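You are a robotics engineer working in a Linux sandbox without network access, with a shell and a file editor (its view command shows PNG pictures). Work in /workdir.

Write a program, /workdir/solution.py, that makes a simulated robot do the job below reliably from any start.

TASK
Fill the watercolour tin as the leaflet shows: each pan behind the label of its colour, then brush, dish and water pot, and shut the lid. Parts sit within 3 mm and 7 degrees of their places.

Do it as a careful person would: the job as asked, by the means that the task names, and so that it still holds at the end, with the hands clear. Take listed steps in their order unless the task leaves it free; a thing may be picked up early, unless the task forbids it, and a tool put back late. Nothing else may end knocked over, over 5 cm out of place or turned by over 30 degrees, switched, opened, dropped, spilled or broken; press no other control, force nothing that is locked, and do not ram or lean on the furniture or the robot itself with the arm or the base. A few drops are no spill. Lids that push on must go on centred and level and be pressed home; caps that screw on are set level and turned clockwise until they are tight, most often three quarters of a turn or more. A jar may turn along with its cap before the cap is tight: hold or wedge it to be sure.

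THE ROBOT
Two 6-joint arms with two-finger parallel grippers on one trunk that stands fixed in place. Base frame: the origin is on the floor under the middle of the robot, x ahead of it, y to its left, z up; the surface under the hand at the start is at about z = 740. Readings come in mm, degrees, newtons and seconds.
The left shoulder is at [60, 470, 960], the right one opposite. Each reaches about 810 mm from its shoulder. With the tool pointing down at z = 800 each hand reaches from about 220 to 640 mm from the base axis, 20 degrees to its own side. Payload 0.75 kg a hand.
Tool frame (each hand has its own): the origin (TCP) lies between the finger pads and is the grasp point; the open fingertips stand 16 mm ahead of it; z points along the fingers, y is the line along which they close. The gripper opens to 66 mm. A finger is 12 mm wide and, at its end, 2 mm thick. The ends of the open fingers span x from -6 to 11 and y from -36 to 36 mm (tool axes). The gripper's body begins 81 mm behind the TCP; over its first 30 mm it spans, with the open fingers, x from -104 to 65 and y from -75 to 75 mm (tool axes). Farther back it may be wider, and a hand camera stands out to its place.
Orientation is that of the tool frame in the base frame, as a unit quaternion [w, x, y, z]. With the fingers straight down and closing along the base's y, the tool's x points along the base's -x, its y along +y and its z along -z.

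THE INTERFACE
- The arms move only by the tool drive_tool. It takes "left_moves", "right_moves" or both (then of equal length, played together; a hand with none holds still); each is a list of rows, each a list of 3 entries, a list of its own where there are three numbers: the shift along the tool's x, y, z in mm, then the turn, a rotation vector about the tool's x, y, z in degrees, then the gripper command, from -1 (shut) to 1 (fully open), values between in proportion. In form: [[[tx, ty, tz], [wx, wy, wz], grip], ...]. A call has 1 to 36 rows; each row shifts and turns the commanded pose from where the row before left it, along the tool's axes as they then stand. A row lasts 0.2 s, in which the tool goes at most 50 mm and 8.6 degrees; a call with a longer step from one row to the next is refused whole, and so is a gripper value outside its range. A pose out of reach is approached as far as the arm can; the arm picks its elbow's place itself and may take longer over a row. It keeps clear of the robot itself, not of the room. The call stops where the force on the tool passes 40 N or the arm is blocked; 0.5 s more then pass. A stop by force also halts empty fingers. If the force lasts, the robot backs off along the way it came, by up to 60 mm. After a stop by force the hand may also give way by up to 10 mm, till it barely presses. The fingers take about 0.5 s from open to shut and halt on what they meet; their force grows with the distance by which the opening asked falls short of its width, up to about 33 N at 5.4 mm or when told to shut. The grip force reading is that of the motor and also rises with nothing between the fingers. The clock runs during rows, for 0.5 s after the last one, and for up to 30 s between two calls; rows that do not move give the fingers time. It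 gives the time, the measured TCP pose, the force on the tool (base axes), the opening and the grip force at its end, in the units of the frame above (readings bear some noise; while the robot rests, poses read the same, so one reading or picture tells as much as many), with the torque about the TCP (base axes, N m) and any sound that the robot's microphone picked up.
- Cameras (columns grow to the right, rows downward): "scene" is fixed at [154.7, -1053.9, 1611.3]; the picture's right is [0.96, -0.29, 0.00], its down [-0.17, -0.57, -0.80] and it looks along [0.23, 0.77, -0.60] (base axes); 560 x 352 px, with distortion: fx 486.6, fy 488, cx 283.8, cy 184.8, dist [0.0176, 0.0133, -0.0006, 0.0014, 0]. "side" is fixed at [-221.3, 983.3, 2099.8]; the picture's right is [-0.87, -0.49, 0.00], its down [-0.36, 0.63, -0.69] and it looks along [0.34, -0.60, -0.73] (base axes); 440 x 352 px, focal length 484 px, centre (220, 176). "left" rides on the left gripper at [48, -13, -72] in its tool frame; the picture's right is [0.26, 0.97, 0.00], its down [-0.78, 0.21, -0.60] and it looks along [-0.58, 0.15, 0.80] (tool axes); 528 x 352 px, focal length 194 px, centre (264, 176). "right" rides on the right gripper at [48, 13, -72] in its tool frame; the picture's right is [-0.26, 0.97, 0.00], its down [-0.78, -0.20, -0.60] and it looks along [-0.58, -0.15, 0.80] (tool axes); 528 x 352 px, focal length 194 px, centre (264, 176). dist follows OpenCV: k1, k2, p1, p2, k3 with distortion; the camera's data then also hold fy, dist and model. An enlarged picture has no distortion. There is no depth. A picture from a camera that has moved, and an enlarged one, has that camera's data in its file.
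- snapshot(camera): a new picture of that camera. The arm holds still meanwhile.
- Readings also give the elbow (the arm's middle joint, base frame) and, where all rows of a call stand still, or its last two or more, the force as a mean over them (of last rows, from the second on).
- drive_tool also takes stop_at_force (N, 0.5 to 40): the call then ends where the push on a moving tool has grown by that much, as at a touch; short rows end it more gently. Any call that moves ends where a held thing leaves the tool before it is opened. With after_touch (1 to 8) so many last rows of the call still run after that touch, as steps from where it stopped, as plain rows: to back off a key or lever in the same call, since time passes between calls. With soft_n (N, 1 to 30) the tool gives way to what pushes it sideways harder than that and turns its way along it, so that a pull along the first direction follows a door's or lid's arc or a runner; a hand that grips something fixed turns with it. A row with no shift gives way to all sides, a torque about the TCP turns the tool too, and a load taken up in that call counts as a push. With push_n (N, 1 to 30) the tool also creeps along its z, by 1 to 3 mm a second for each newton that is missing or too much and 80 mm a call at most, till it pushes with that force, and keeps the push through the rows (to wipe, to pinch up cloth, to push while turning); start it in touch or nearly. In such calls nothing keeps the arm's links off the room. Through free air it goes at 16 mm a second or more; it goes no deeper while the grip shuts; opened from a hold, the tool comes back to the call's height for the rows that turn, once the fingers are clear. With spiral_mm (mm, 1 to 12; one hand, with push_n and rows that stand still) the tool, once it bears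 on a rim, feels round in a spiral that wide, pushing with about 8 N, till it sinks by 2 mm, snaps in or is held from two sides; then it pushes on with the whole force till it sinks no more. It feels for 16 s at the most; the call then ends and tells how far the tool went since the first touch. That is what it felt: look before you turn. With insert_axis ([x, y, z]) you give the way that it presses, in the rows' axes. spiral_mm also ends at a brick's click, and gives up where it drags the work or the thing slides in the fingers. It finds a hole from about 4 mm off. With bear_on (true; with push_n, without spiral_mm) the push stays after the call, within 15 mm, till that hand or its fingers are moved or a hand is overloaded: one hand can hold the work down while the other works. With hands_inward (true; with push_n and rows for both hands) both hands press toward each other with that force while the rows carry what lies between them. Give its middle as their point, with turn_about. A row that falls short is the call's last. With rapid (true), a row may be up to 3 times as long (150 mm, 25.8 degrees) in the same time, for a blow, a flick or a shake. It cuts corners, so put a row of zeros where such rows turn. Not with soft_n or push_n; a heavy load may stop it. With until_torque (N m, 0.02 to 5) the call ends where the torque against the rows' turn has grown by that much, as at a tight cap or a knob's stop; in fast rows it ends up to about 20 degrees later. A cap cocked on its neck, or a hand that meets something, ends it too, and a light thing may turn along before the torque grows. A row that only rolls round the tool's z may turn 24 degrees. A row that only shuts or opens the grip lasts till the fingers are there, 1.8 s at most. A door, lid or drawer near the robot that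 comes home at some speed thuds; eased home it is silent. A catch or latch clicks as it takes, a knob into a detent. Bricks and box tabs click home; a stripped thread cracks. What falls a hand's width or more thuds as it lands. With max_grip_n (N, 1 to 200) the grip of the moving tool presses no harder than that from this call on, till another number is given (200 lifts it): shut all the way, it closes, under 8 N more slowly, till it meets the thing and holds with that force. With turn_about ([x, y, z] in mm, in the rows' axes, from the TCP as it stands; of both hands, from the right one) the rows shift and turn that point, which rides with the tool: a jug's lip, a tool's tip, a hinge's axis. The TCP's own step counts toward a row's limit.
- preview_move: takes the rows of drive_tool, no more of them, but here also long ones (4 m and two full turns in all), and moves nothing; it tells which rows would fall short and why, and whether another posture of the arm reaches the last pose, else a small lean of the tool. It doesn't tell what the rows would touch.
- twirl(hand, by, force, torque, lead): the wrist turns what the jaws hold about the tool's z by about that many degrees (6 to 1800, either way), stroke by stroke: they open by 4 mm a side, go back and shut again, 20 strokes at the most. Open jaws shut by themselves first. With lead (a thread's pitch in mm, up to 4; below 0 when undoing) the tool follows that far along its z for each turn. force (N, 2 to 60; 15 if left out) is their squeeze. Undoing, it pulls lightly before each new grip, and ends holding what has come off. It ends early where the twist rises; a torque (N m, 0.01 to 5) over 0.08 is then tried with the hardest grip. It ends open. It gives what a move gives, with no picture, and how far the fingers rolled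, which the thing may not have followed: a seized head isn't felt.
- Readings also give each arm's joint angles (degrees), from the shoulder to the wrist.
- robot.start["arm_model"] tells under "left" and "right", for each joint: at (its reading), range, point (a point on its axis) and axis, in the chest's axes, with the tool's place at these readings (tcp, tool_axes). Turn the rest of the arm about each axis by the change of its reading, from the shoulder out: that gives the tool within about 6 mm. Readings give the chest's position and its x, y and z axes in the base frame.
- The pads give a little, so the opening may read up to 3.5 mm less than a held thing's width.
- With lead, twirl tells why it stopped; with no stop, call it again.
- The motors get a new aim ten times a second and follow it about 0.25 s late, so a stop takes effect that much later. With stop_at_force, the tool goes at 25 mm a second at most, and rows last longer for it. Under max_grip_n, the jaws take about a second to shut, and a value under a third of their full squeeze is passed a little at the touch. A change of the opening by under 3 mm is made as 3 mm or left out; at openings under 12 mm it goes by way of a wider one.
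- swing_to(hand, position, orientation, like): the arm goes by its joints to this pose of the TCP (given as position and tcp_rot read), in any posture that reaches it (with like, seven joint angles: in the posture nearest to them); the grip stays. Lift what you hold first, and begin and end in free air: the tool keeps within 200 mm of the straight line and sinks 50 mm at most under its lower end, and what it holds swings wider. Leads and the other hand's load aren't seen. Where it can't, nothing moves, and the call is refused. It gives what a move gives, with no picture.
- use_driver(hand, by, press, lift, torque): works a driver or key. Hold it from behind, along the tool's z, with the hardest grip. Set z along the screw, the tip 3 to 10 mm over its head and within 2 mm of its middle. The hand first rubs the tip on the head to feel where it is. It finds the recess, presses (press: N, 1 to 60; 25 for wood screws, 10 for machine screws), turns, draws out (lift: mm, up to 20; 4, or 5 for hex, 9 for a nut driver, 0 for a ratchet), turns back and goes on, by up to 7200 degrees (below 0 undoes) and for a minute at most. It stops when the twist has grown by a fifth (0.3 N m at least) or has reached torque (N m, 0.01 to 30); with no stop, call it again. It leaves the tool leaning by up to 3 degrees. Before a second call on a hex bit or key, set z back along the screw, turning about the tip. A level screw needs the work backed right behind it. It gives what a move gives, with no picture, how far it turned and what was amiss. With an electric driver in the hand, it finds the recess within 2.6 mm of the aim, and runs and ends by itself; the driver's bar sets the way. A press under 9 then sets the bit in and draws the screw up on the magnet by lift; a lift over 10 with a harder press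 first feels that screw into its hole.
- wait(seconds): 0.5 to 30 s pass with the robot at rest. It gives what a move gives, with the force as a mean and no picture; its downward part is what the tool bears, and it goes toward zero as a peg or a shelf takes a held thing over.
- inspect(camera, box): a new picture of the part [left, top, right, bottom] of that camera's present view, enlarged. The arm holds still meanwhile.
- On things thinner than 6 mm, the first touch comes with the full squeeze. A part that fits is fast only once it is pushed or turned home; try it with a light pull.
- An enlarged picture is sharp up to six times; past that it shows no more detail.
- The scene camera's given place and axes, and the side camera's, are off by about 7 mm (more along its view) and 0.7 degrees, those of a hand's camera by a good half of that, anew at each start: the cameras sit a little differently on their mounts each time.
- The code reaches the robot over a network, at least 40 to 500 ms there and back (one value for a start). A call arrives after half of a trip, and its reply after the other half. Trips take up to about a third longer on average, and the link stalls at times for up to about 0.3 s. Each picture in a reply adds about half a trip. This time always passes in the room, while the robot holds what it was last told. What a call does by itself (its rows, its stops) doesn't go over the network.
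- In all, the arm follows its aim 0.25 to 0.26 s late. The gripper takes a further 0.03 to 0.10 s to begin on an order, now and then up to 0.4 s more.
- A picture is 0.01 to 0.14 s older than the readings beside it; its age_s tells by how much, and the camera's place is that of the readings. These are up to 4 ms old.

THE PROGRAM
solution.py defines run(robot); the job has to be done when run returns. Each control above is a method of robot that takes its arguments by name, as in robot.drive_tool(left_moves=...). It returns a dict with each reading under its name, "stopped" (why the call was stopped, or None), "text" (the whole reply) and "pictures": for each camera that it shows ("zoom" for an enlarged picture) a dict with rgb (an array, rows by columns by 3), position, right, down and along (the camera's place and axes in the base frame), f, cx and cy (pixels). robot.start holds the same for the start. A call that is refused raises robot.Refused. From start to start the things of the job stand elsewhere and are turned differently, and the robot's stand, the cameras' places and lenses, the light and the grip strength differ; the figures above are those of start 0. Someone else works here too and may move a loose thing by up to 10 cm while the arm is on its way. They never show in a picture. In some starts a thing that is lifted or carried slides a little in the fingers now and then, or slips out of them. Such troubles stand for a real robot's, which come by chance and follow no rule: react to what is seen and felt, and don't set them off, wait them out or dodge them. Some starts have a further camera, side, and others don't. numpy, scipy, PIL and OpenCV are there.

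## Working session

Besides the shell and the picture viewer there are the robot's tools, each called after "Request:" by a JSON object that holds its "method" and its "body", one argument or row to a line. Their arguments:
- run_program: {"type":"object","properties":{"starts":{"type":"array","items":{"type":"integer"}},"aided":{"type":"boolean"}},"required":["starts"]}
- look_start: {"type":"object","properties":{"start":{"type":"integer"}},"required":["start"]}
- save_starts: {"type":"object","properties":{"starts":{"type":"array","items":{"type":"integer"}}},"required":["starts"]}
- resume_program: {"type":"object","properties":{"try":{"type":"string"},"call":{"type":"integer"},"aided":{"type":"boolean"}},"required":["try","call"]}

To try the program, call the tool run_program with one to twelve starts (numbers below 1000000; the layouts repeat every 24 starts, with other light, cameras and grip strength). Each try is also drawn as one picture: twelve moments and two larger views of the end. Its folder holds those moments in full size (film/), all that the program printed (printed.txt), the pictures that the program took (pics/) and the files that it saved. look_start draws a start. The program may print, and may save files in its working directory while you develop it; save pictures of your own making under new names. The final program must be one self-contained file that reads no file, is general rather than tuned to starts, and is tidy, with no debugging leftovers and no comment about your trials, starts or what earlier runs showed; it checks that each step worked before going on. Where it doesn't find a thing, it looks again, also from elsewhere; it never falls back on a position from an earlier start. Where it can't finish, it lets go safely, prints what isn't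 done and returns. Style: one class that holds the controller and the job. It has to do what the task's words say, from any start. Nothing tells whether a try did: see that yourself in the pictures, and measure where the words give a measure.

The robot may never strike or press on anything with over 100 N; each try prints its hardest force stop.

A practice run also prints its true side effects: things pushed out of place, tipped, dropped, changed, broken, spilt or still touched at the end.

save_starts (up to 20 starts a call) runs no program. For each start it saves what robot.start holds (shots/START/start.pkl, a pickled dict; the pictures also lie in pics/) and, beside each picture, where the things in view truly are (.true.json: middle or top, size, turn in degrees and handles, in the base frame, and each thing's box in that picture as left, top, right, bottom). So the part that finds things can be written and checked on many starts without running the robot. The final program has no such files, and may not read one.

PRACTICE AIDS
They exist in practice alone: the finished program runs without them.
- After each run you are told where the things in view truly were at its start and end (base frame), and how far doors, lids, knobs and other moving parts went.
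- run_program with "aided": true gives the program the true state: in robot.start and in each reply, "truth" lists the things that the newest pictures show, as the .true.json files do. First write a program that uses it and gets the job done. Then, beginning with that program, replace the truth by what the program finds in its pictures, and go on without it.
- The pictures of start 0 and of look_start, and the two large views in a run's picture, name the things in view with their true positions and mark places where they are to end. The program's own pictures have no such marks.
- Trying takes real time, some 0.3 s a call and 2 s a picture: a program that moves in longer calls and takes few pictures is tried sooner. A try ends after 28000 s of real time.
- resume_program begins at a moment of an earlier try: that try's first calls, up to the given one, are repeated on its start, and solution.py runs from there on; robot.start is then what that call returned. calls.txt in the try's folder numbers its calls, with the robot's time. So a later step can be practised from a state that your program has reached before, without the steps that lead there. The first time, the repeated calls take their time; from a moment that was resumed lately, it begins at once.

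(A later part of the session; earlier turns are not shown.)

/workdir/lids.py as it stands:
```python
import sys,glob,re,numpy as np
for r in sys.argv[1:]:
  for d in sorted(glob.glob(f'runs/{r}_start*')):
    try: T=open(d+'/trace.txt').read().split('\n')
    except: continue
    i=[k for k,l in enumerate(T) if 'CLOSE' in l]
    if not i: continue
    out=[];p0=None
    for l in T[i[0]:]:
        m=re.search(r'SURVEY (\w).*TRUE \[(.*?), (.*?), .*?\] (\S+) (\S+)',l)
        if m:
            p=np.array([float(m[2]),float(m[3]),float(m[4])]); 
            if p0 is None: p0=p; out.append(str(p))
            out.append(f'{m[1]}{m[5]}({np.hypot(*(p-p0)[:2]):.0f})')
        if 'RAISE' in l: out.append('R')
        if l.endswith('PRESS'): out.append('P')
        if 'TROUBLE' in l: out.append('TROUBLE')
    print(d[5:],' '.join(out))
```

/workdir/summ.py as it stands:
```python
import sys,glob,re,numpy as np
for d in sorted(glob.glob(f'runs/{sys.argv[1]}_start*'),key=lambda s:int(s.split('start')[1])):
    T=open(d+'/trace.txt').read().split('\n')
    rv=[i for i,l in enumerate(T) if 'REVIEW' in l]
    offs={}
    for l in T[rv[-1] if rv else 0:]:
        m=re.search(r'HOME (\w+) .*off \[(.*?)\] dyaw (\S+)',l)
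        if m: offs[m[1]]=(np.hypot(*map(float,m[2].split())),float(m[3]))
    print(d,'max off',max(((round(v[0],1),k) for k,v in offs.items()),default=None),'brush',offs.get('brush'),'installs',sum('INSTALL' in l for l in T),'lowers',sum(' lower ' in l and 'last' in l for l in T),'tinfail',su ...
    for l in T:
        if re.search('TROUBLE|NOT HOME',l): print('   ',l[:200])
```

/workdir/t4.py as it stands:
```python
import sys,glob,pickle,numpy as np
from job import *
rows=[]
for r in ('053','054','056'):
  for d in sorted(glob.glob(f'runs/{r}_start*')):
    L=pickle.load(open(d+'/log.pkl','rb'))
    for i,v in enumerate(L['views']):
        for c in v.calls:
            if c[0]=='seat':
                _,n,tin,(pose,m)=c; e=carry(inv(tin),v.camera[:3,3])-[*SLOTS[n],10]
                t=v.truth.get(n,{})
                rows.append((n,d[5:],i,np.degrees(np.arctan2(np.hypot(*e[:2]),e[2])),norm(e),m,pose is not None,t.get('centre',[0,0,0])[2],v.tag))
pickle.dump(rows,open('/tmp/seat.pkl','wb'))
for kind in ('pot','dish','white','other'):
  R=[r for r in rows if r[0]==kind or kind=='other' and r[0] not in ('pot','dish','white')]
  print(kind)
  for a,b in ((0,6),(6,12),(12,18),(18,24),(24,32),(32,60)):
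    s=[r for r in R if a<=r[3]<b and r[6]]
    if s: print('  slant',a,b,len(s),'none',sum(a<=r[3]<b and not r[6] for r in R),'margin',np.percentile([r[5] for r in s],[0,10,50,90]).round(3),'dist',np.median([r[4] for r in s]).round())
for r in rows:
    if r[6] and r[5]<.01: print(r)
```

Request:
{"method": "run_program", "body": {
  "starts": [240,246,250,252,254,256,248,245,247,253,233,234],
  "aided": true
}}

```text
start 240: the program ran to its end; ended at 891 s after 591 calls; force stops 0; side effects: none; picture: runs/058_start240/film.png
truly, at the start (base frame, mm): watercolour tin middle [475.0, 2.0, 747.0], turned -72.0 degrees; teal refill pan middle [318.0, 314.0, 756.0], turned -94.0 degrees; red refill pan middle [312.0, 230.0, 756.0], turned -94.0 degrees; white refill pan middle [380.0, 310.0, 756.0], turned -94.0 degrees; yellow refill pan middle [374.0, 226.0, 756.0], turned -94.0 degrees; brown refill pan middle [441.0, 306.0, 756.0], turned -94.0 degrees; pink refill pan middle [436.0, 222.0, 756.0], turned -94.0 degrees; blue refill pan middle [521.0, 307.0, 756.0], turned -160.0 degrees; orange refill pan middle [498.0, 218.0, 756.0], turned -94.0 degrees; green refill pan middle [334.0, -222.0, 756.0], turned -96.0 degrees; purple refill pan middle [320.0, -294.0, 756.0], turned -7.0 degrees; travel brush middle [515.0, -279.0, 760.0], turned -5.0 degrees; small blue dish middle [421.0, -232.0, 756.0], turned -96.0 degrees; little water pot middle [413.0, -299.0, 758.0], turned 73.0 degrees; brush board middle [422.0, -274.0, 749.0], turned -96.0 degrees; pan board middle [408.0, 266.0, 744.0], turned -94.0 degrees
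truly, at the end (base frame, mm): watercolour tin middle [478.0, 3.0, 747.0], turned -72.0 degrees; teal refill pan middle [461.0, 50.0, 751.0], turned -72.0 degrees; red refill pan middle [433.0, -12.0, 751.0], turned -71.0 degrees; white refill pan middle [508.0, -93.0, 751.0], turned -72.0 degrees; yellow refill pan middle [401.0, 85.0, 751.0], turned -72.0 degrees; brown refill pan middle [492.0, -45.0, 751.0], turned -72.0 degrees; pink refill pan middle [450.0, -60.0, 751.0], turned -72.0 degrees; blue refill pan middle [444.0, 98.0, 751.0], turned 108.0 degrees; orange refill pan middle [418.0, 36.0, 751.0], turned -72.0 degrees; green refill pan middle [477.0, 3.0, 751.0], turned -72.0 degrees; purple refill pan middle [466.0, -108.0, 751.0], turned 108.0 degrees; travel brush middle [508.0, 77.0, 753.0], turned 19.0 degrees; small blue dish middle [540.0, -20.0, 751.0], turned -72.0 degrees; little water pot middle [559.0, -74.0, 753.0], turned 62.0 degrees; folded yellow t-shirt middle [431.0, 561.0, 792.0], turned -90.0 degrees; folded yellow t-shirt middle [437.0, 555.0, 771.0], turned -89.0 degrees
truly, parts that move: watercolour tin lid turns from 0 (shut) to 135 (open) degrees: 135 at the start, -0 to 135 on the way, -0 at the end
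white: it is not where it was
Done.
real 627s cpu 95s

start 246: the program ran to its end; ended at 959 s after 635 calls; force stops 0; side effects: none; picture: runs/058_start246/film.png
truly, at the start (base frame, mm): watercolour tin middle [485.0, 0.0, 747.0], turned -105.0 degrees; teal refill pan middle [318.0, 314.0, 756.0], turned -90.0 degrees; red refill pan middle [318.0, 230.0, 756.0], turned -90.0 degrees; white refill pan middle [380.0, 314.0, 756.0], turned -90.0 degrees; yellow refill pan middle [380.0, 230.0, 756.0], turned -90.0 degrees; brown refill pan middle [442.0, 314.0, 756.0], turned -90.0 degrees; pink refill pan middle [442.0, 230.0, 756.0], turned -90.0 degrees; blue refill pan middle [504.0, 314.0, 756.0], turned -90.0 degrees; orange refill pan middle [500.0, 214.0, 756.0], turned 132.0 degrees; green refill pan middle [351.0, -229.0, 756.0], turned -87.0 degrees; purple refill pan middle [356.0, -312.0, 756.0], turned -87.0 degrees; travel brush middle [538.0, -254.0, 760.0], turned 5.0 degrees; small blue dish middle [456.0, -240.0, 756.0], turned 157.0 degrees; little water pot middle [444.0, -307.0, 758.0], turned -87.0 degrees; pan board middle [411.0, 272.0, 744.0], turned -90.0 degrees; watercolour tin lid middle [626.0, -39.0, 802.0], turned to 135.0 degrees (shut 0.0, open 135.0)
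truly, at the end (base frame, mm): watercolour tin middle [488.0, 2.0, 747.0], turned -105.0 degrees; teal refill pan middle [500.0, 51.0, 751.0], turned -105.0 degrees; red refill pan middle [443.0, 14.0, 751.0], turned -106.0 degrees; white refill pan middle [460.0, -95.0, 751.0], turned -105.0 degrees; yellow refill pan middle [470.0, 112.0, 751.0], turned -105.0 degrees; brown refill pan middle [474.0, -46.0, 751.0], turned -105.0 degrees; pink refill pan middle [430.0, -34.0, 751.0], turned -106.0 degrees; blue refill pan middle [513.0, 101.0, 751.0], turned -105.0 degrees; orange refill pan middle [457.0, 63.0, 751.0], turned 75.0 degrees; green refill pan middle [487.0, 3.0, 751.0], turned -105.0 degrees; purple refill pan middle [416.0, -83.0, 751.0], turned -105.0 degrees; travel brush middle [554.0, 47.0, 753.0], turned -15.0 degrees; small blue dish middle [527.0, -52.0, 751.0], turned -105.0 degrees; little water pot middle [513.0, -106.0, 753.0], turned -131.0 degrees; folded yellow t-shirt middle [431.0, 561.0, 792.0], turned -90.0 degrees; folded yellow t-shirt middle [437.0, 555.0, 771.0], turned -89.0 degrees
truly, parts that move: watercolour tin lid turns from 0 (shut) to 135 (open) degrees: 135 at the start, -0 to 135 on the way, -0 at the end
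purple: the right arm was stopped: stopped in row 8 (right hand): the held thing left the tool; the commanded pose is now the measured one
Done.
real 678s cpu 111s

start 250: the program ran to its end; ended at 992 s after 643 calls; force stops 0; side effects: none; picture: runs/058_start250/film.png
truly, at the start (base frame, mm): watercolour tin middle [507.0, -8.0, 747.0], turned -86.0 degrees; teal refill pan middle [383.0, 297.0, 756.0], turned -89.0 degrees; red refill pan middle [384.0, 213.0, 756.0], turned -89.0 degrees; white refill pan middle [445.0, 298.0, 756.0], turned -89.0 degrees; yellow refill pan middle [436.0, 214.0, 756.0], turned -58.0 degrees; brown refill pan middle [507.0, 299.0, 756.0], turned -89.0 degrees; pink refill pan middle [508.0, 215.0, 756.0], turned -89.0 degrees; blue refill pan middle [569.0, 300.0, 756.0], turned -89.0 degrees; orange refill pan middle [570.0, 216.0, 756.0], turned -89.0 degrees; green refill pan middle [375.0, -213.0, 756.0], turned -93.0 degrees; purple refill pan middle [370.0, -297.0, 756.0], turned -93.0 degrees; travel brush middle [559.0, -261.0, 760.0], turned -2.0 degrees; small blue dish middle [456.0, -201.0, 756.0], turned -135.0 degrees; little water pot middle [458.0, -303.0, 758.0], turned -93.0 degrees; brush board middle [466.0, -261.0, 749.0], turned -93.0 degrees; pan board middle [476.0, 257.0, 744.0], turned -89.0 degrees
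truly, at the end (base frame, mm): watercolour tin middle [511.0, -10.0, 747.0], turned -86.0 degrees; teal refill pan middle [506.0, 40.0, 751.0], turned -86.0 degrees; red refill pan middle [465.0, -14.0, 751.0], turned -86.0 degrees; white refill pan middle [517.0, -111.0, 751.0], turned -86.0 degrees; yellow refill pan middle [457.0, 88.0, 751.0], turned -86.0 degrees; brown refill pan middle [513.0, -61.0, 751.0], turned -86.0 degrees; pink refill pan middle [469.0, -63.0, 751.0], turned -86.0 degrees; blue refill pan middle [502.0, 91.0, 751.0], turned -86.0 degrees; orange refill pan middle [461.0, 37.0, 751.0], turned -85.0 degrees; green refill pan middle [510.0, -10.0, 751.0], turned -86.0 degrees; purple refill pan middle [473.0, -114.0, 751.0], turned -86.0 degrees; travel brush middle [559.0, 55.0, 753.0], turned 5.0 degrees; small blue dish middle [567.0, -47.0, 751.0], turned -86.0 degrees; little water pot middle [571.0, -104.0, 753.0], turned -117.0 degrees; folded yellow t-shirt middle [481.0, 561.0, 792.0], turned -90.0 degrees; folded yellow t-shirt middle [487.0, 555.0, 771.0], turned -89.0 degrees
truly, parts that move: watercolour tin lid turns from 0 (shut) to 135 (open) degrees: 135 at the start, -0 to 135 on the way, -0 at the end
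Done.
real 673s cpu 100s

start 252: the program ran to its end; ended at 875 s after 562 calls; force stops 0; side effects: none; picture: runs/058_start252/film.png
truly, at the start (base frame, mm): watercolour tin middle [460.0, 55.0, 747.0], turned -114.0 degrees; teal refill pan middle [395.0, 365.0, 756.0], turned -93.0 degrees; red refill pan middle [395.0, 288.0, 756.0], turned 33.0 degrees; white refill pan middle [457.0, 361.0, 756.0], turned -93.0 degrees; yellow refill pan middle [452.0, 277.0, 756.0], turned -93.0 degrees; brown refill pan middle [519.0, 358.0, 756.0], turned -93.0 degrees; pink refill pan middle [514.0, 274.0, 756.0], turned -93.0 degrees; blue refill pan middle [574.0, 336.0, 756.0], turned 122.0 degrees; orange refill pan middle [576.0, 270.0, 756.0], turned -93.0 degrees; green refill pan middle [454.0, -146.0, 756.0], turned -46.0 degrees; purple refill pan middle [424.0, -248.0, 756.0], turned -101.0 degrees; travel brush middle [616.0, -238.0, 760.0], turned -10.0 degrees; small blue dish middle [527.0, -183.0, 756.0], turned -101.0 degrees; little water pot middle [522.0, -250.0, 758.0], turned 64.0 degrees; watercolour tin lid middle [594.0, -4.0, 802.0], turned to 135.0 degrees (shut 0.0, open 135.0); brush board middle [524.0, -225.0, 749.0], turned -101.0 degrees
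truly, at the end (base frame, mm): watercolour tin middle [462.0, 57.0, 747.0], turned -114.0 degrees; teal refill pan middle [482.0, 104.0, 751.0], turned -114.0 degrees; red refill pan middle [420.0, 75.0, 751.0], turned -114.0 degrees; white refill pan middle [419.0, -35.0, 751.0], turned -114.0 degrees; yellow refill pan middle [462.0, 168.0, 751.0], turned 66.0 degrees; brown refill pan middle [440.0, 10.0, 751.0], turned -114.0 degrees; pink refill pan middle [399.0, 29.0, 751.0], turned -114.0 degrees; blue refill pan middle [502.0, 150.0, 751.0], turned -114.0 degrees; orange refill pan middle [441.0, 122.0, 751.0], turned -114.0 degrees; green refill pan middle [461.0, 57.0, 751.0], turned 66.0 degrees; purple refill pan middle [378.0, -16.0, 751.0], turned -114.0 degrees; travel brush middle [534.0, 90.0, 753.0], turned -24.0 degrees; small blue dish middle [493.0, -3.0, 751.0], turned -114.0 degrees; little water pot middle [469.0, -54.0, 753.0], turned 10.0 degrees; folded yellow t-shirt middle [481.0, 611.0, 792.0], turned -90.0 degrees; folded yellow t-shirt middle [487.0, 605.0, 771.0], turned -89.0 degrees
truly, parts that move: watercolour tin lid turns from 0 (shut) to 135 (open) degrees: 135 at the start, -0 to 135 on the way, -0 at the end
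Done.
real 592s cpu 85s

start 254: the program ran to its end; ended at 1005 s after 610 calls; force stops 0; side effects: none; picture: runs/058_start254/film.png
truly, at the start (base frame, mm): watercolour tin middle [480.0, -6.0, 747.0], turned -79.0 degrees; teal refill pan middle [360.0, 302.0, 756.0], turned -88.0 degrees; red refill pan middle [363.0, 218.0, 756.0], turned -88.0 degrees; white refill pan middle [422.0, 304.0, 756.0], turned -88.0 degrees; yellow refill pan middle [425.0, 220.0, 756.0], turned -88.0 degrees; brown refill pan middle [484.0, 306.0, 756.0], turned -88.0 degrees; pink refill pan middle [487.0, 222.0, 756.0], turned -88.0 degrees; blue refill pan middle [554.0, 321.0, 756.0], turned -34.0 degrees; orange refill pan middle [548.0, 224.0, 756.0], turned -88.0 degrees; green refill pan middle [367.0, -211.0, 756.0], turned -110.0 degrees; purple refill pan middle [355.0, -307.0, 756.0], turned -87.0 degrees; travel brush middle [539.0, -251.0, 760.0], turned 4.0 degrees; small blue dish middle [439.0, -219.0, 756.0], turned -87.0 degrees; little water pot middle [443.0, -303.0, 758.0], turned -87.0 degrees; pan board middle [454.0, 263.0, 744.0], turned -88.0 degrees; brush board middle [446.0, -261.0, 749.0], turned -87.0 degrees
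truly, at the end (base frame, mm): watercolour tin middle [482.0, -8.0, 747.0], turned -78.0 degrees; teal refill pan middle [471.0, 42.0, 751.0], turned -78.0 degrees; red refill pan middle [437.0, -18.0, 751.0], turned -78.0 degrees; white refill pan middle [501.0, -108.0, 751.0], turned -78.0 degrees; yellow refill pan middle [416.0, 82.0, 751.0], turned -78.0 degrees; brown refill pan middle [492.0, -57.0, 751.0], turned -78.0 degrees; pink refill pan middle [447.0, -68.0, 751.0], turned -78.0 degrees; blue refill pan middle [460.0, 91.0, 751.0], turned -78.0 degrees; orange refill pan middle [427.0, 32.0, 751.0], turned -78.0 degrees; green refill pan middle [481.0, -8.0, 751.0], turned -78.0 degrees; purple refill pan middle [458.0, -116.0, 751.0], turned -78.0 degrees; travel brush middle [521.0, 62.0, 753.0], turned 12.0 degrees; small blue dish middle [542.0, -38.0, 751.0], turned -78.0 degrees; little water pot middle [554.0, -93.0, 753.0], turned -105.0 degrees; folded yellow t-shirt middle [431.0, 561.0, 792.0], turned -90.0 degrees; folded yellow t-shirt middle [437.0, 555.0, 771.0], turned -89.0 degrees
truly, parts that move: watercolour tin lid turns from 0 (shut) to 135 (open) degrees: 135 at the start, -0 to 135 on the way, -0 at the end
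Done.
real 659s cpu 89s

start 256: the program ran to its end; ended at 957 s after 612 calls; force stops 0; side effects: none; picture: runs/058_start256/film.png
truly, at the start (base frame, mm): watercolour tin middle [489.0, 6.0, 747.0], turned -74.0 degrees; teal refill pan middle [314.0, 312.0, 756.0], turned -81.0 degrees; red refill pan middle [313.0, 240.0, 756.0], turned -45.0 degrees; white refill pan middle [375.0, 322.0, 756.0], turned -81.0 degrees; yellow refill pan middle [388.0, 239.0, 756.0], turned -81.0 degrees; brown refill pan middle [436.0, 332.0, 756.0], turned -81.0 degrees; pink refill pan middle [450.0, 249.0, 756.0], turned -81.0 degrees; blue refill pan middle [511.0, 357.0, 756.0], turned 136.0 degrees; orange refill pan middle [525.0, 249.0, 756.0], turned 81.0 degrees; green refill pan middle [372.0, -219.0, 756.0], turned -91.0 degrees; purple refill pan middle [369.0, -291.0, 756.0], turned 121.0 degrees; travel brush middle [558.0, -260.0, 760.0], turned 0.0 degrees; small blue dish middle [460.0, -221.0, 756.0], turned -91.0 degrees; little water pot middle [458.0, -305.0, 758.0], turned -91.0 degrees; pan board middle [412.0, 285.0, 744.0], turned -81.0 degrees; watercolour tin lid middle [629.0, 46.0, 802.0], turned to 135.0 degrees (shut 0.0, open 135.0)
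truly, at the end (base frame, mm): watercolour tin middle [493.0, 7.0, 747.0], turned -74.0 degrees; teal refill pan middle [478.0, 56.0, 751.0], turned -74.0 degrees; red refill pan middle [449.0, -6.0, 751.0], turned -74.0 degrees; white refill pan middle [520.0, -91.0, 751.0], turned -74.0 degrees; yellow refill pan middle [420.0, 91.0, 751.0], turned -74.0 degrees; brown refill pan middle [506.0, -42.0, 751.0], turned -74.0 degrees; pink refill pan middle [463.0, -54.0, 751.0], turned -74.0 degrees; blue refill pan middle [463.0, 105.0, 751.0], turned 106.0 degrees; orange refill pan middle [434.0, 43.0, 751.0], turned 107.0 degrees; green refill pan middle [491.0, 7.0, 751.0], turned -74.0 degrees; purple refill pan middle [477.0, -103.0, 751.0], turned -74.0 degrees; travel brush middle [526.0, 80.0, 753.0], turned 16.0 degrees; small blue dish middle [554.0, -18.0, 751.0], turned -73.0 degrees; little water pot middle [571.0, -73.0, 753.0], turned -76.0 degrees; folded yellow t-shirt middle [431.0, 561.0, 792.0], turned -90.0 degrees; folded yellow t-shirt middle [437.0, 555.0, 771.0], turned -89.0 degrees
truly, parts that move: watercolour tin lid turns from 0 (shut) to 135 (open) degrees: 135 at the start, -0 to 135 on the way, -0 at the end
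yellow: it is not where it was
Done.
real 670s cpu 104s

start 248: the program ran to its end; ended at 1007 s after 598 calls; force stops 0; side effects: none; picture: runs/058_start248/film.png
truly, at the start (base frame, mm): watercolour tin middle [446.0, -154.0, 747.0], turned -84.0 degrees; teal refill pan middle [329.0, 164.0, 756.0], turned -85.0 degrees; red refill pan middle [337.0, 80.0, 756.0], turned -85.0 degrees; white refill pan middle [391.0, 170.0, 756.0], turned -85.0 degrees; yellow refill pan middle [399.0, 86.0, 756.0], turned -85.0 degrees; brown refill pan middle [456.0, 190.0, 756.0], turned 27.0 degrees; pink refill pan middle [461.0, 92.0, 756.0], turned -85.0 degrees; blue refill pan middle [514.0, 182.0, 756.0], turned -85.0 degrees; orange refill pan middle [522.0, 98.0, 756.0], turned -85.0 degrees; green refill pan middle [330.0, -382.0, 756.0], turned -85.0 degrees; purple refill pan middle [338.0, -465.0, 756.0], turned -85.0 degrees; travel brush middle [519.0, -401.0, 760.0], turned 6.0 degrees; small blue dish middle [435.0, -387.0, 756.0], turned 141.0 degrees; little water pot middle [438.0, -468.0, 758.0], turned 139.0 degrees; pan board middle [426.0, 131.0, 744.0], turned -85.0 degrees; brush board middle [427.0, -415.0, 749.0], turned -85.0 degrees
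truly, at the end (base frame, mm): watercolour tin middle [446.0, -153.0, 747.0], turned -84.0 degrees; teal refill pan middle [439.0, -103.0, 751.0], turned -83.0 degrees; red refill pan middle [400.0, -158.0, 751.0], turned -84.0 degrees; white refill pan middle [457.0, -254.0, 751.0], turned -83.0 degrees; yellow refill pan middle [388.0, -58.0, 751.0], turned -83.0 degrees; brown refill pan middle [451.0, -204.0, 751.0], turned -83.0 degrees; pink refill pan middle [406.0, -209.0, 751.0], turned -83.0 degrees; blue refill pan middle [433.0, -52.0, 751.0], turned -83.0 degrees; orange refill pan middle [394.0, -108.0, 751.0], turned -83.0 degrees; green refill pan middle [445.0, -154.0, 751.0], turned -83.0 degrees; purple refill pan middle [412.0, -259.0, 751.0], turned 97.0 degrees; travel brush middle [491.0, -87.0, 753.0], turned 7.0 degrees; small blue dish middle [503.0, -189.0, 751.0], turned 97.0 degrees; little water pot middle [509.0, -245.0, 753.0], turned 146.0 degrees; folded yellow t-shirt middle [431.0, 411.0, 792.0], turned -90.0 degrees; folded yellow t-shirt middle [437.0, 405.0, 771.0], turned -89.0 degrees
truly, parts that move: watercolour tin lid turns from 0 (shut) to 135 (open) degrees: 135 at the start, -0 to 135 on the way, -0 at the end
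Done.
real 658s cpu 89s

start 245: the program ran to its end; ended at 916 s after 621 calls; force stops 0; side effects: none; picture: runs/058_start245/film.png
truly, at the start (base frame, mm): watercolour tin middle [496.0, -10.0, 747.0], turned -85.0 degrees; teal refill pan middle [314.0, 281.0, 756.0], turned -77.0 degrees; red refill pan middle [334.0, 200.0, 756.0], turned -77.0 degrees; white refill pan middle [365.0, 312.0, 756.0], turned 3.0 degrees; yellow refill pan middle [394.0, 214.0, 756.0], turned -77.0 degrees; brown refill pan middle [435.0, 310.0, 756.0], turned -77.0 degrees; pink refill pan middle [454.0, 228.0, 756.0], turned -77.0 degrees; blue refill pan middle [495.0, 325.0, 756.0], turned -77.0 degrees; orange refill pan middle [515.0, 243.0, 756.0], turned -77.0 degrees; green refill pan middle [354.0, -222.0, 756.0], turned -176.0 degrees; purple refill pan middle [371.0, -321.0, 756.0], turned -90.0 degrees; travel brush middle [557.0, -273.0, 760.0], turned 1.0 degrees; small blue dish middle [459.0, -237.0, 756.0], turned -90.0 degrees; little water pot middle [459.0, -321.0, 758.0], turned -90.0 degrees; brush board middle [464.0, -279.0, 749.0], turned -90.0 degrees; watercolour tin lid middle [641.0, 3.0, 802.0], turned to 135.0 degrees (shut 0.0, open 135.0)
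truly, at the end (base frame, mm): watercolour tin middle [501.0, -9.0, 747.0], turned -84.0 degrees; teal refill pan middle [495.0, 41.0, 751.0], turned -84.0 degrees; red refill pan middle [455.0, -14.0, 751.0], turned -84.0 degrees; white refill pan middle [510.0, -110.0, 751.0], turned -84.0 degrees; yellow refill pan middle [445.0, 87.0, 751.0], turned -84.0 degrees; brown refill pan middle [505.0, -59.0, 751.0], turned -84.0 degrees; blue refill pan middle [490.0, 92.0, 751.0], turned -84.0 degrees; orange refill pan middle [450.0, 36.0, 751.0], turned -84.0 degrees; green refill pan middle [500.0, -9.0, 751.0], turned -84.0 degrees; purple refill pan middle [466.0, -114.0, 751.0], turned -84.0 degrees; travel brush middle [547.0, 57.0, 753.0], turned 6.0 degrees; small blue dish middle [558.0, -45.0, 751.0], turned -84.0 degrees; little water pot middle [564.0, -102.0, 753.0], turned -113.0 degrees; folded yellow t-shirt middle [431.0, 561.0, 792.0], turned -90.0 degrees; folded yellow t-shirt middle [437.0, 555.0, 771.0], turned -89.0 degrees; folded yellow t-shirt middle [440.0, 560.0, 750.0], turned -91.0 degrees
truly, parts that move: watercolour tin lid turns from 0 (shut) to 135 (open) degrees: 135 at the start, -0 to 135 on the way, -0 at the end
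Done.
real 651s cpu 97s

start 247: the program ran to its end; ended at 999 s after 613 calls; force stops 0; side effects: none; picture: runs/058_start247/film.png
truly, at the start (base frame, mm): watercolour tin middle [480.0, -5.0, 747.0], turned -95.0 degrees; teal refill pan middle [432.0, 316.0, 756.0], turned -97.0 degrees; red refill pan middle [422.0, 233.0, 756.0], turned -97.0 degrees; white refill pan middle [493.0, 309.0, 756.0], turned -97.0 degrees; yellow refill pan middle [484.0, 226.0, 756.0], turned -97.0 degrees; brown refill pan middle [555.0, 302.0, 756.0], turned -97.0 degrees; pink refill pan middle [545.0, 218.0, 756.0], turned -97.0 degrees; blue refill pan middle [621.0, 277.0, 756.0], turned -59.0 degrees; orange refill pan middle [607.0, 211.0, 756.0], turned -97.0 degrees; green refill pan middle [457.0, -209.0, 756.0], turned 41.0 degrees; purple refill pan middle [451.0, -322.0, 756.0], turned 175.0 degrees; travel brush middle [627.0, -272.0, 760.0], turned -3.0 degrees; small blue dish middle [532.0, -228.0, 756.0], turned -94.0 degrees; little water pot middle [526.0, -312.0, 758.0], turned -94.0 degrees; pan board middle [519.0, 264.0, 744.0], turned -97.0 degrees; brush board middle [534.0, -271.0, 749.0], turned -94.0 degrees
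truly, at the end (base frame, mm): watercolour tin middle [481.0, -5.0, 747.0], turned -95.0 degrees; teal refill pan middle [484.0, 45.0, 751.0], turned -95.0 degrees; red refill pan middle [435.0, -2.0, 751.0], turned -95.0 degrees; white refill pan middle [471.0, -106.0, 751.0], turned -95.0 degrees; yellow refill pan middle [443.0, 99.0, 751.0], turned -95.0 degrees; brown refill pan middle [476.0, -55.0, 751.0], turned -95.0 degrees; pink refill pan middle [431.0, -52.0, 751.0], turned -95.0 degrees; blue refill pan middle [487.0, 97.0, 751.0], turned -95.0 degrees; orange refill pan middle [439.0, 49.0, 751.0], turned -95.0 degrees; green refill pan middle [479.0, -5.0, 751.0], turned 86.0 degrees; purple refill pan middle [427.0, -102.0, 751.0], turned -95.0 degrees; travel brush middle [538.0, 51.0, 753.0], turned 175.0 degrees; small blue dish middle [529.0, -51.0, 751.0], turned -95.0 degrees; little water pot middle [525.0, -108.0, 753.0], turned -129.0 degrees; folded yellow t-shirt middle [481.0, 561.0, 792.0], turned -90.0 degrees; folded yellow t-shirt middle [487.0, 555.0, 771.0], turned -89.0 degrees
truly, parts that move: watercolour tin lid turns from 0 (shut) to 135 (open) degrees: 135 at the start, 0 to 135 on the way, -0 at the end
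Done.
real 673s cpu 95s

start 253: the program ran to its end; ended at 1032 s after 671 calls; force stops 0; side effects: none; picture: runs/058_start253/film.png
truly, at the start (base frame, mm): watercolour tin middle [465.0, -99.0, 747.0], turned -113.0 degrees; teal refill pan middle [338.0, 205.0, 756.0], turned -91.0 degrees; red refill pan middle [336.0, 121.0, 756.0], turned -91.0 degrees; white refill pan middle [401.0, 220.0, 756.0], turned -153.0 degrees; yellow refill pan middle [388.0, 124.0, 756.0], turned -12.0 degrees; brown refill pan middle [462.0, 202.0, 756.0], turned -91.0 degrees; pink refill pan middle [460.0, 118.0, 756.0], turned -91.0 degrees; blue refill pan middle [524.0, 200.0, 756.0], turned -91.0 degrees; orange refill pan middle [522.0, 116.0, 756.0], turned -91.0 degrees; green refill pan middle [337.0, -319.0, 756.0], turned -94.0 degrees; purple refill pan middle [312.0, -408.0, 756.0], turned 161.0 degrees; travel brush middle [520.0, -368.0, 760.0], turned -3.0 degrees; small blue dish middle [408.0, -342.0, 756.0], turned 79.0 degrees; little water pot middle [419.0, -409.0, 758.0], turned -94.0 degrees; pan board middle [430.0, 160.0, 744.0], turned -91.0 degrees; brush board middle [427.0, -367.0, 749.0], turned -94.0 degrees
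truly, at the end (base frame, mm): watercolour tin middle [469.0, -97.0, 747.0], turned -114.0 degrees; teal refill pan middle [487.0, -50.0, 751.0], turned -114.0 degrees; red refill pan middle [426.0, -78.0, 751.0], turned -113.0 degrees; white refill pan middle [427.0, -189.0, 751.0], turned 66.0 degrees; yellow refill pan middle [468.0, 15.0, 751.0], turned -114.0 degrees; brown refill pan middle [447.0, -142.0, 751.0], turned 66.0 degrees; pink refill pan middle [407.0, -124.0, 751.0], turned -114.0 degrees; blue refill pan middle [509.0, -3.0, 751.0], turned -114.0 degrees; orange refill pan middle [447.0, -31.0, 751.0], turned -114.0 degrees; green refill pan middle [467.0, -96.0, 751.0], turned -114.0 degrees; purple refill pan middle [386.0, -171.0, 751.0], turned -114.0 degrees; travel brush middle [541.0, -63.0, 753.0], turned 156.0 degrees; small blue dish middle [500.0, -156.0, 751.0], turned -114.0 degrees; little water pot middle [477.0, -208.0, 753.0], turned -117.0 degrees; folded yellow t-shirt middle [431.0, 461.0, 792.0], turned -90.0 degrees; folded yellow t-shirt middle [437.0, 455.0, 771.0], turned -89.0 degrees
truly, parts that move: watercolour tin lid turns from 0 (shut) to 135 (open) degrees: 135 at the start, -0 to 135 on the way, -0 at the end
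orange: it is not where it was
Done.
real 710s cpu 120s

start 233: the program ran to its end; ended at 796 s after 544 calls; force stops 0; side effects: none; picture: runs/058_start233/film.png
truly, at the start (base frame, mm): watercolour tin middle [460.0, -65.0, 747.0], turned -83.0 degrees; teal refill pan middle [368.0, 291.0, 756.0], turned -100.0 degrees; red refill pan middle [382.0, 192.0, 756.0], turned -88.0 degrees; white refill pan middle [441.0, 279.0, 756.0], turned -88.0 degrees; yellow refill pan middle [444.0, 195.0, 756.0], turned -88.0 degrees; brown refill pan middle [493.0, 291.0, 756.0], turned -47.0 degrees; pink refill pan middle [506.0, 197.0, 756.0], turned -88.0 degrees; blue refill pan middle [565.0, 284.0, 756.0], turned -88.0 degrees; orange refill pan middle [568.0, 200.0, 756.0], turned -88.0 degrees; green refill pan middle [365.0, -279.0, 756.0], turned -93.0 degrees; purple refill pan middle [361.0, -363.0, 756.0], turned -93.0 degrees; travel brush middle [549.0, -325.0, 760.0], turned -2.0 degrees; small blue dish middle [453.0, -283.0, 756.0], turned -93.0 degrees; little water pot middle [449.0, -367.0, 758.0], turned -93.0 degrees; brush board middle [456.0, -326.0, 749.0], turned -93.0 degrees; pan board middle [474.0, 238.0, 744.0], turned -88.0 degrees
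truly, at the end (base frame, mm): watercolour tin middle [461.0, -65.0, 747.0], turned -82.0 degrees; teal refill pan middle [453.0, -15.0, 751.0], turned -82.0 degrees; red refill pan middle [416.0, -72.0, 751.0], turned -82.0 degrees; white refill pan middle [473.0, -166.0, 751.0], turned -83.0 degrees; yellow refill pan middle [402.0, 30.0, 751.0], turned -82.0 degrees; brown refill pan middle [466.0, -115.0, 751.0], turned -82.0 degrees; pink refill pan middle [422.0, -122.0, 751.0], turned -82.0 degrees; blue refill pan middle [447.0, 35.0, 751.0], turned -82.0 degrees; orange refill pan middle [408.0, -21.0, 751.0], turned -82.0 degrees; green refill pan middle [460.0, -65.0, 751.0], turned -83.0 degrees; purple refill pan middle [428.0, -172.0, 751.0], turned -83.0 degrees; travel brush middle [504.0, 2.0, 753.0], turned 7.0 degrees; small blue dish middle [518.0, -99.0, 751.0], turned -82.0 degrees; little water pot middle [526.0, -156.0, 753.0], turned -87.0 degrees; folded yellow t-shirt middle [431.0, 511.0, 792.0], turned -90.0 degrees; folded yellow t-shirt middle [437.0, 505.0, 771.0], turned -89.0 degrees
truly, parts that move: watercolour tin lid turns from 0 (shut) to 135 (open) degrees: 135 at the start, -0 to 135 on the way, -0 at the end
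Done.
real 556s cpu 83s

start 234: the program ran to its end; ended at 935 s after 575 calls; force stops 0; side effects: none; picture: runs/058_start234/film.png
truly, at the start (base frame, mm): watercolour tin middle [448.0, 57.0, 747.0], turned -91.0 degrees; teal refill pan middle [338.0, 350.0, 756.0], turned -82.0 degrees; red refill pan middle [349.0, 267.0, 756.0], turned -82.0 degrees; white refill pan middle [399.0, 358.0, 756.0], turned -82.0 degrees; yellow refill pan middle [410.0, 275.0, 756.0], turned -82.0 degrees; brown refill pan middle [461.0, 367.0, 756.0], turned -82.0 degrees; pink refill pan middle [472.0, 283.0, 756.0], turned -82.0 degrees; blue refill pan middle [515.0, 357.0, 756.0], turned -7.0 degrees; orange refill pan middle [533.0, 291.0, 756.0], turned -82.0 degrees; green refill pan middle [314.0, -160.0, 756.0], turned -94.0 degrees; purple refill pan middle [308.0, -244.0, 756.0], turned -94.0 degrees; travel brush middle [497.0, -211.0, 760.0], turned -3.0 degrees; small blue dish middle [420.0, -182.0, 756.0], turned 176.0 degrees; little water pot middle [395.0, -250.0, 758.0], turned -94.0 degrees; brush board middle [404.0, -209.0, 749.0], turned -94.0 degrees; watercolour tin lid middle [594.0, 55.0, 802.0], turned to 135.0 degrees (shut 0.0, open 135.0)
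truly, at the end (base frame, mm): watercolour tin middle [451.0, 54.0, 747.0], turned -91.0 degrees; teal refill pan middle [451.0, 105.0, 751.0], turned -91.0 degrees; red refill pan middle [404.0, 55.0, 751.0], turned -91.0 degrees; white refill pan middle [448.0, -47.0, 751.0], turned -91.0 degrees; yellow refill pan middle [407.0, 157.0, 751.0], turned -91.0 degrees; brown refill pan middle [449.0, 3.0, 751.0], turned -91.0 degrees; pink refill pan middle [404.0, 4.0, 751.0], turned -91.0 degrees; blue refill pan middle [451.0, 156.0, 751.0], turned -91.0 degrees; orange refill pan middle [406.0, 105.0, 751.0], turned -91.0 degrees; green refill pan middle [450.0, 54.0, 751.0], turned -91.0 degrees; purple refill pan middle [404.0, -46.0, 751.0], turned -91.0 degrees; travel brush middle [504.0, 114.0, 753.0], turned 179.0 degrees; small blue dish middle [502.0, 11.0, 751.0], turned -91.0 degrees; little water pot middle [502.0, -45.0, 753.0], turned -125.0 degrees; folded yellow t-shirt middle [381.0, 611.0, 792.0], turned -90.0 degrees; teal letter peg middle [407.0, -567.0, 762.0], turned -90.0 degrees
truly, parts that move: watercolour tin lid turns from 0 (shut) to 135 (open) degrees: 135 at the start, -0 to 135 on the way, -0 at the end
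green: it is not where it was
Done.
real 663s cpu 95s
```

```bash
cd /workdir; python lids.py 058; python summ.py 058; grep -h "HOME pink" runs/058_start245/trace.txt | cut -c1-200; grep TIGHT runs/058_*/trace.txt | sed 's/.*_start//; s/.trace.txt//' | awk '{print}' | cut -c1-110 | awk '/-[0-9]|\[ *[0-4]\.| [0-4]\./' | head -70; sed -i "s/('053','054','056')/('058',)/" t4.py; python t4.py | cut -c1-200 | grep -v "^('"; python t4.py | grep -c "^('"
```

```text
058_start233 [461. -65. -82.] l135.0(0) R l69.0(0) P r-0.0(0)
058_start234 [451.  55. -91.] l135.0(0) R l68.4(0) P l-0.0(1)
058_start240 [478.   3. -72.] l135.0(0) R l65.7(1) P l-0.0(0)
058_start245 [501.  -9. -84.] l135.0(0) R l69.8(0) P l-0.0(0)
058_start246 [ 488.    2. -105.] l135.0(0) R r135.0(0) r65.3(0) P r-0.0(0)
058_start247 [481.  -5. -95.] l135.0(0) R r135.0(0) r64.5(0) P r-0.0(0)
058_start248 [ 446. -153.  -83.] r135.0(0) R r64.9(0) P r-0.0(0)
058_start250 [511.  -9. -86.] l135.0(0) R l66.8(0) P l-0.0(1)
058_start252 [ 462.   56. -114.] l135.0(0) R r135.0(0) r65.6(0) P r-0.0(1) P l-0.0(1)
058_start253 [ 469.  -97. -114.] l135.0(0) R r135.0(0) r62.7(0) P r-0.0(0)
058_start254 [482.  -7. -78.] l135.0(0) R l66.4(1) P l-0.0(1)
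058_start256 [493.   8. -74.] l135.0(0) R l67.1(0) P l-0.0(1)
runs/058_start233 max off (np.float64(2.1), 'blue') brush (np.float64(0.31622776601683794), -1.0) installs 17 lowers 30 tinfail 0
    [418 v123 595s]  NOT HOME brush [2.  0.  0.5] [ 0.  -0.2  0. ] TRUE [505.0, -1.0, 753.0] tilt 90 off [2.8 0.7] dyaw 0.0 tin [461.0, -65.0] -82.0
    [420 v124 597s]  NOT HOME brush [2.  0.1 0.4] [ 0.  -0.3  0.1] TRUE [505.0, -1.0, 753.0] tilt 90 off [2.8 0.7] dyaw 0.0 tin [461.0, -65.0] -82.0
runs/058_start234 max off (np.float64(1.4), 'pot') brush (np.float64(1.2041594578792296), 0.0) installs 19 lowers 31 tinfail 1
    [101 v34 186s] TROUBLE it is not where it was 39.9
runs/058_start240 max off (np.float64(1.7), 'purple') brush (np.float64(1.0770329614269007), 1.0) installs 20 lowers 32 tinfail 1
    [203 v62 326s] TROUBLE it is not where it was 39.7
runs/058_start245 max off (np.float64(1.5), 'red') brush (np.float64(1.063014581273465), 0.0) installs 20 lowers 34 tinfail 1
runs/058_start246 max off (np.float64(1.7), 'yellow') brush (np.float64(0.5), 0.0) installs 20 lowers 34 tinfail 1
    [403 v118 589s] TROUBLE the right arm was stopped: stopped in row 8 (right hand): the held thing left the tool; the commanded pose is now the measured one 0.0
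    [412 v121 602s]  NOT HOME purple False TRUE [411.0, -165.0, 753.0] tilt 14 off [78.5 15.4] dyaw -4.0 tin [488.0, 1.0] -105.0
runs/058_start247 max off (np.float64(1.8), 'orange') brush (np.float64(0.7071067811865475), 0.0) installs 19 lowers 34 tinfail 0
runs/058_start248 max off (np.float64(1.5), 'blue') brush (np.float64(0.9055385138137417), 0.0) installs 20 lowers 33 tinfail 0
    [480 v141 806s]  NOT HOME brush [-2.4  0.6  1.3] [ 0.   0.5 -0.7] TRUE [492.0, -85.0, 754.0] tilt 92 off [-2.8  0.1] dyaw 6.0 tin [447.0, -153.0] -84.0
    [482 v142 808s]  NOT HOME brush [-2.3  0.6  1.4] [ 0.   0.6 -0.7] TRUE [492.0, -85.0, 754.0] tilt 92 off [-2.8  0.1] dyaw 6.0 tin [447.0, -153.0] -84.0
runs/058_start250 max off (np.float64(1.4), 'pot') brush (np.float64(0.6403124237432849), 0.0) installs 21 lowers 35 tinfail 2
runs/058_start252 max off (np.float64(0.9), 'purple') brush (np.float64(0.223606797749979), 0.0) installs 17 lowers 30 tinfail 0
runs/058_start253 max off (np.float64(1.5), 'pink') brush (np.float64(0.223606797749979), 0.0) installs 22 lowers 35 tinfail 0
    [334 v101 535s] TROUBLE it is not where it was 39.7
runs/058_start254 max off (np.float64(1.3), 'orange') brush (np.float64(0.9486832980505138), 0.0) installs 19 lowers 34 tinfail 0
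runs/058_start256 max off (np.float64(1.4), 'red') brush (np.float64(0.2), 0.0) installs 21 lowers 33 tinfail 1
    [247 v76 399s] TROUBLE it is not where it was 39.8
[398 v115 574s]  HOME pink [-0.   0.4  0. ] [ 0.   0.  -0.2] TRUE [459.0, -65.0, 751.0] tilt 0 off [-0.5  0.3] dyaw 0.0 tin [500.0, -10.0] -84.0
[583 v173 832s]  HOME pink [-0.6  0.4  0.1] [-0.   0.1 -0. ] TRUE [460.0, -64.0, 751.0] tilt 0 off [-0.5  0.3] dyaw 0.0 tin [501.0, -9.0] -84.0
pot
  slant 18 24 3 none 0 margin [0.059 0.061 0.073 0.073] dist 121.0
  slant 24 32 7 none 0 margin [0.013 0.021 0.055 0.083] dist 122.0
  slant 32 60 14 none 0 margin [0.024 0.024 0.054 0.076] dist 196.0
dish
  slant 18 24 2 none 0 margin [0.039 0.041 0.046 0.052] dist 120.0
  slant 24 32 3 none 0 margin [0.04  0.044 0.059 0.06 ] dist 166.0
  slant 32 60 20 none 0 margin [0.001 0.036 0.072 0.117] dist 210.0
white
  slant 6 12 5 none 0 margin [-0.003 -0.002  0.004  0.012] dist 115.0
  slant 12 18 2 none 1 margin [0.022 0.026 0.042 0.058] dist 113.0
  slant 18 24 7 none 0 margin [0.032 0.043 0.056 0.072] dist 119.0
  slant 24 32 13 none 0 margin [-0.     0.001  0.027  0.056] dist 161.0
  slant 32 60 1 none 0 margin [0.046 0.046 0.046 0.046] dist 115.0
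other
  slant 6 12 4 none 2 margin [0.008 0.008 0.018 0.03 ] dist 168.0
  slant 12 18 8 none 5 margin [-0.002  0.008  0.016  0.039] dist 168.0
  slant 18 24 63 none 5 margin [0.006 0.018 0.046 0.072] dist 123.0
  slant 24 32 58 none 5 margin [0.01  0.025 0.057 0.086] dist 159.0
  slant 32 60 90 none 9 margin [0.005 0.02  0.055 0.091] dist 188.0
14
```

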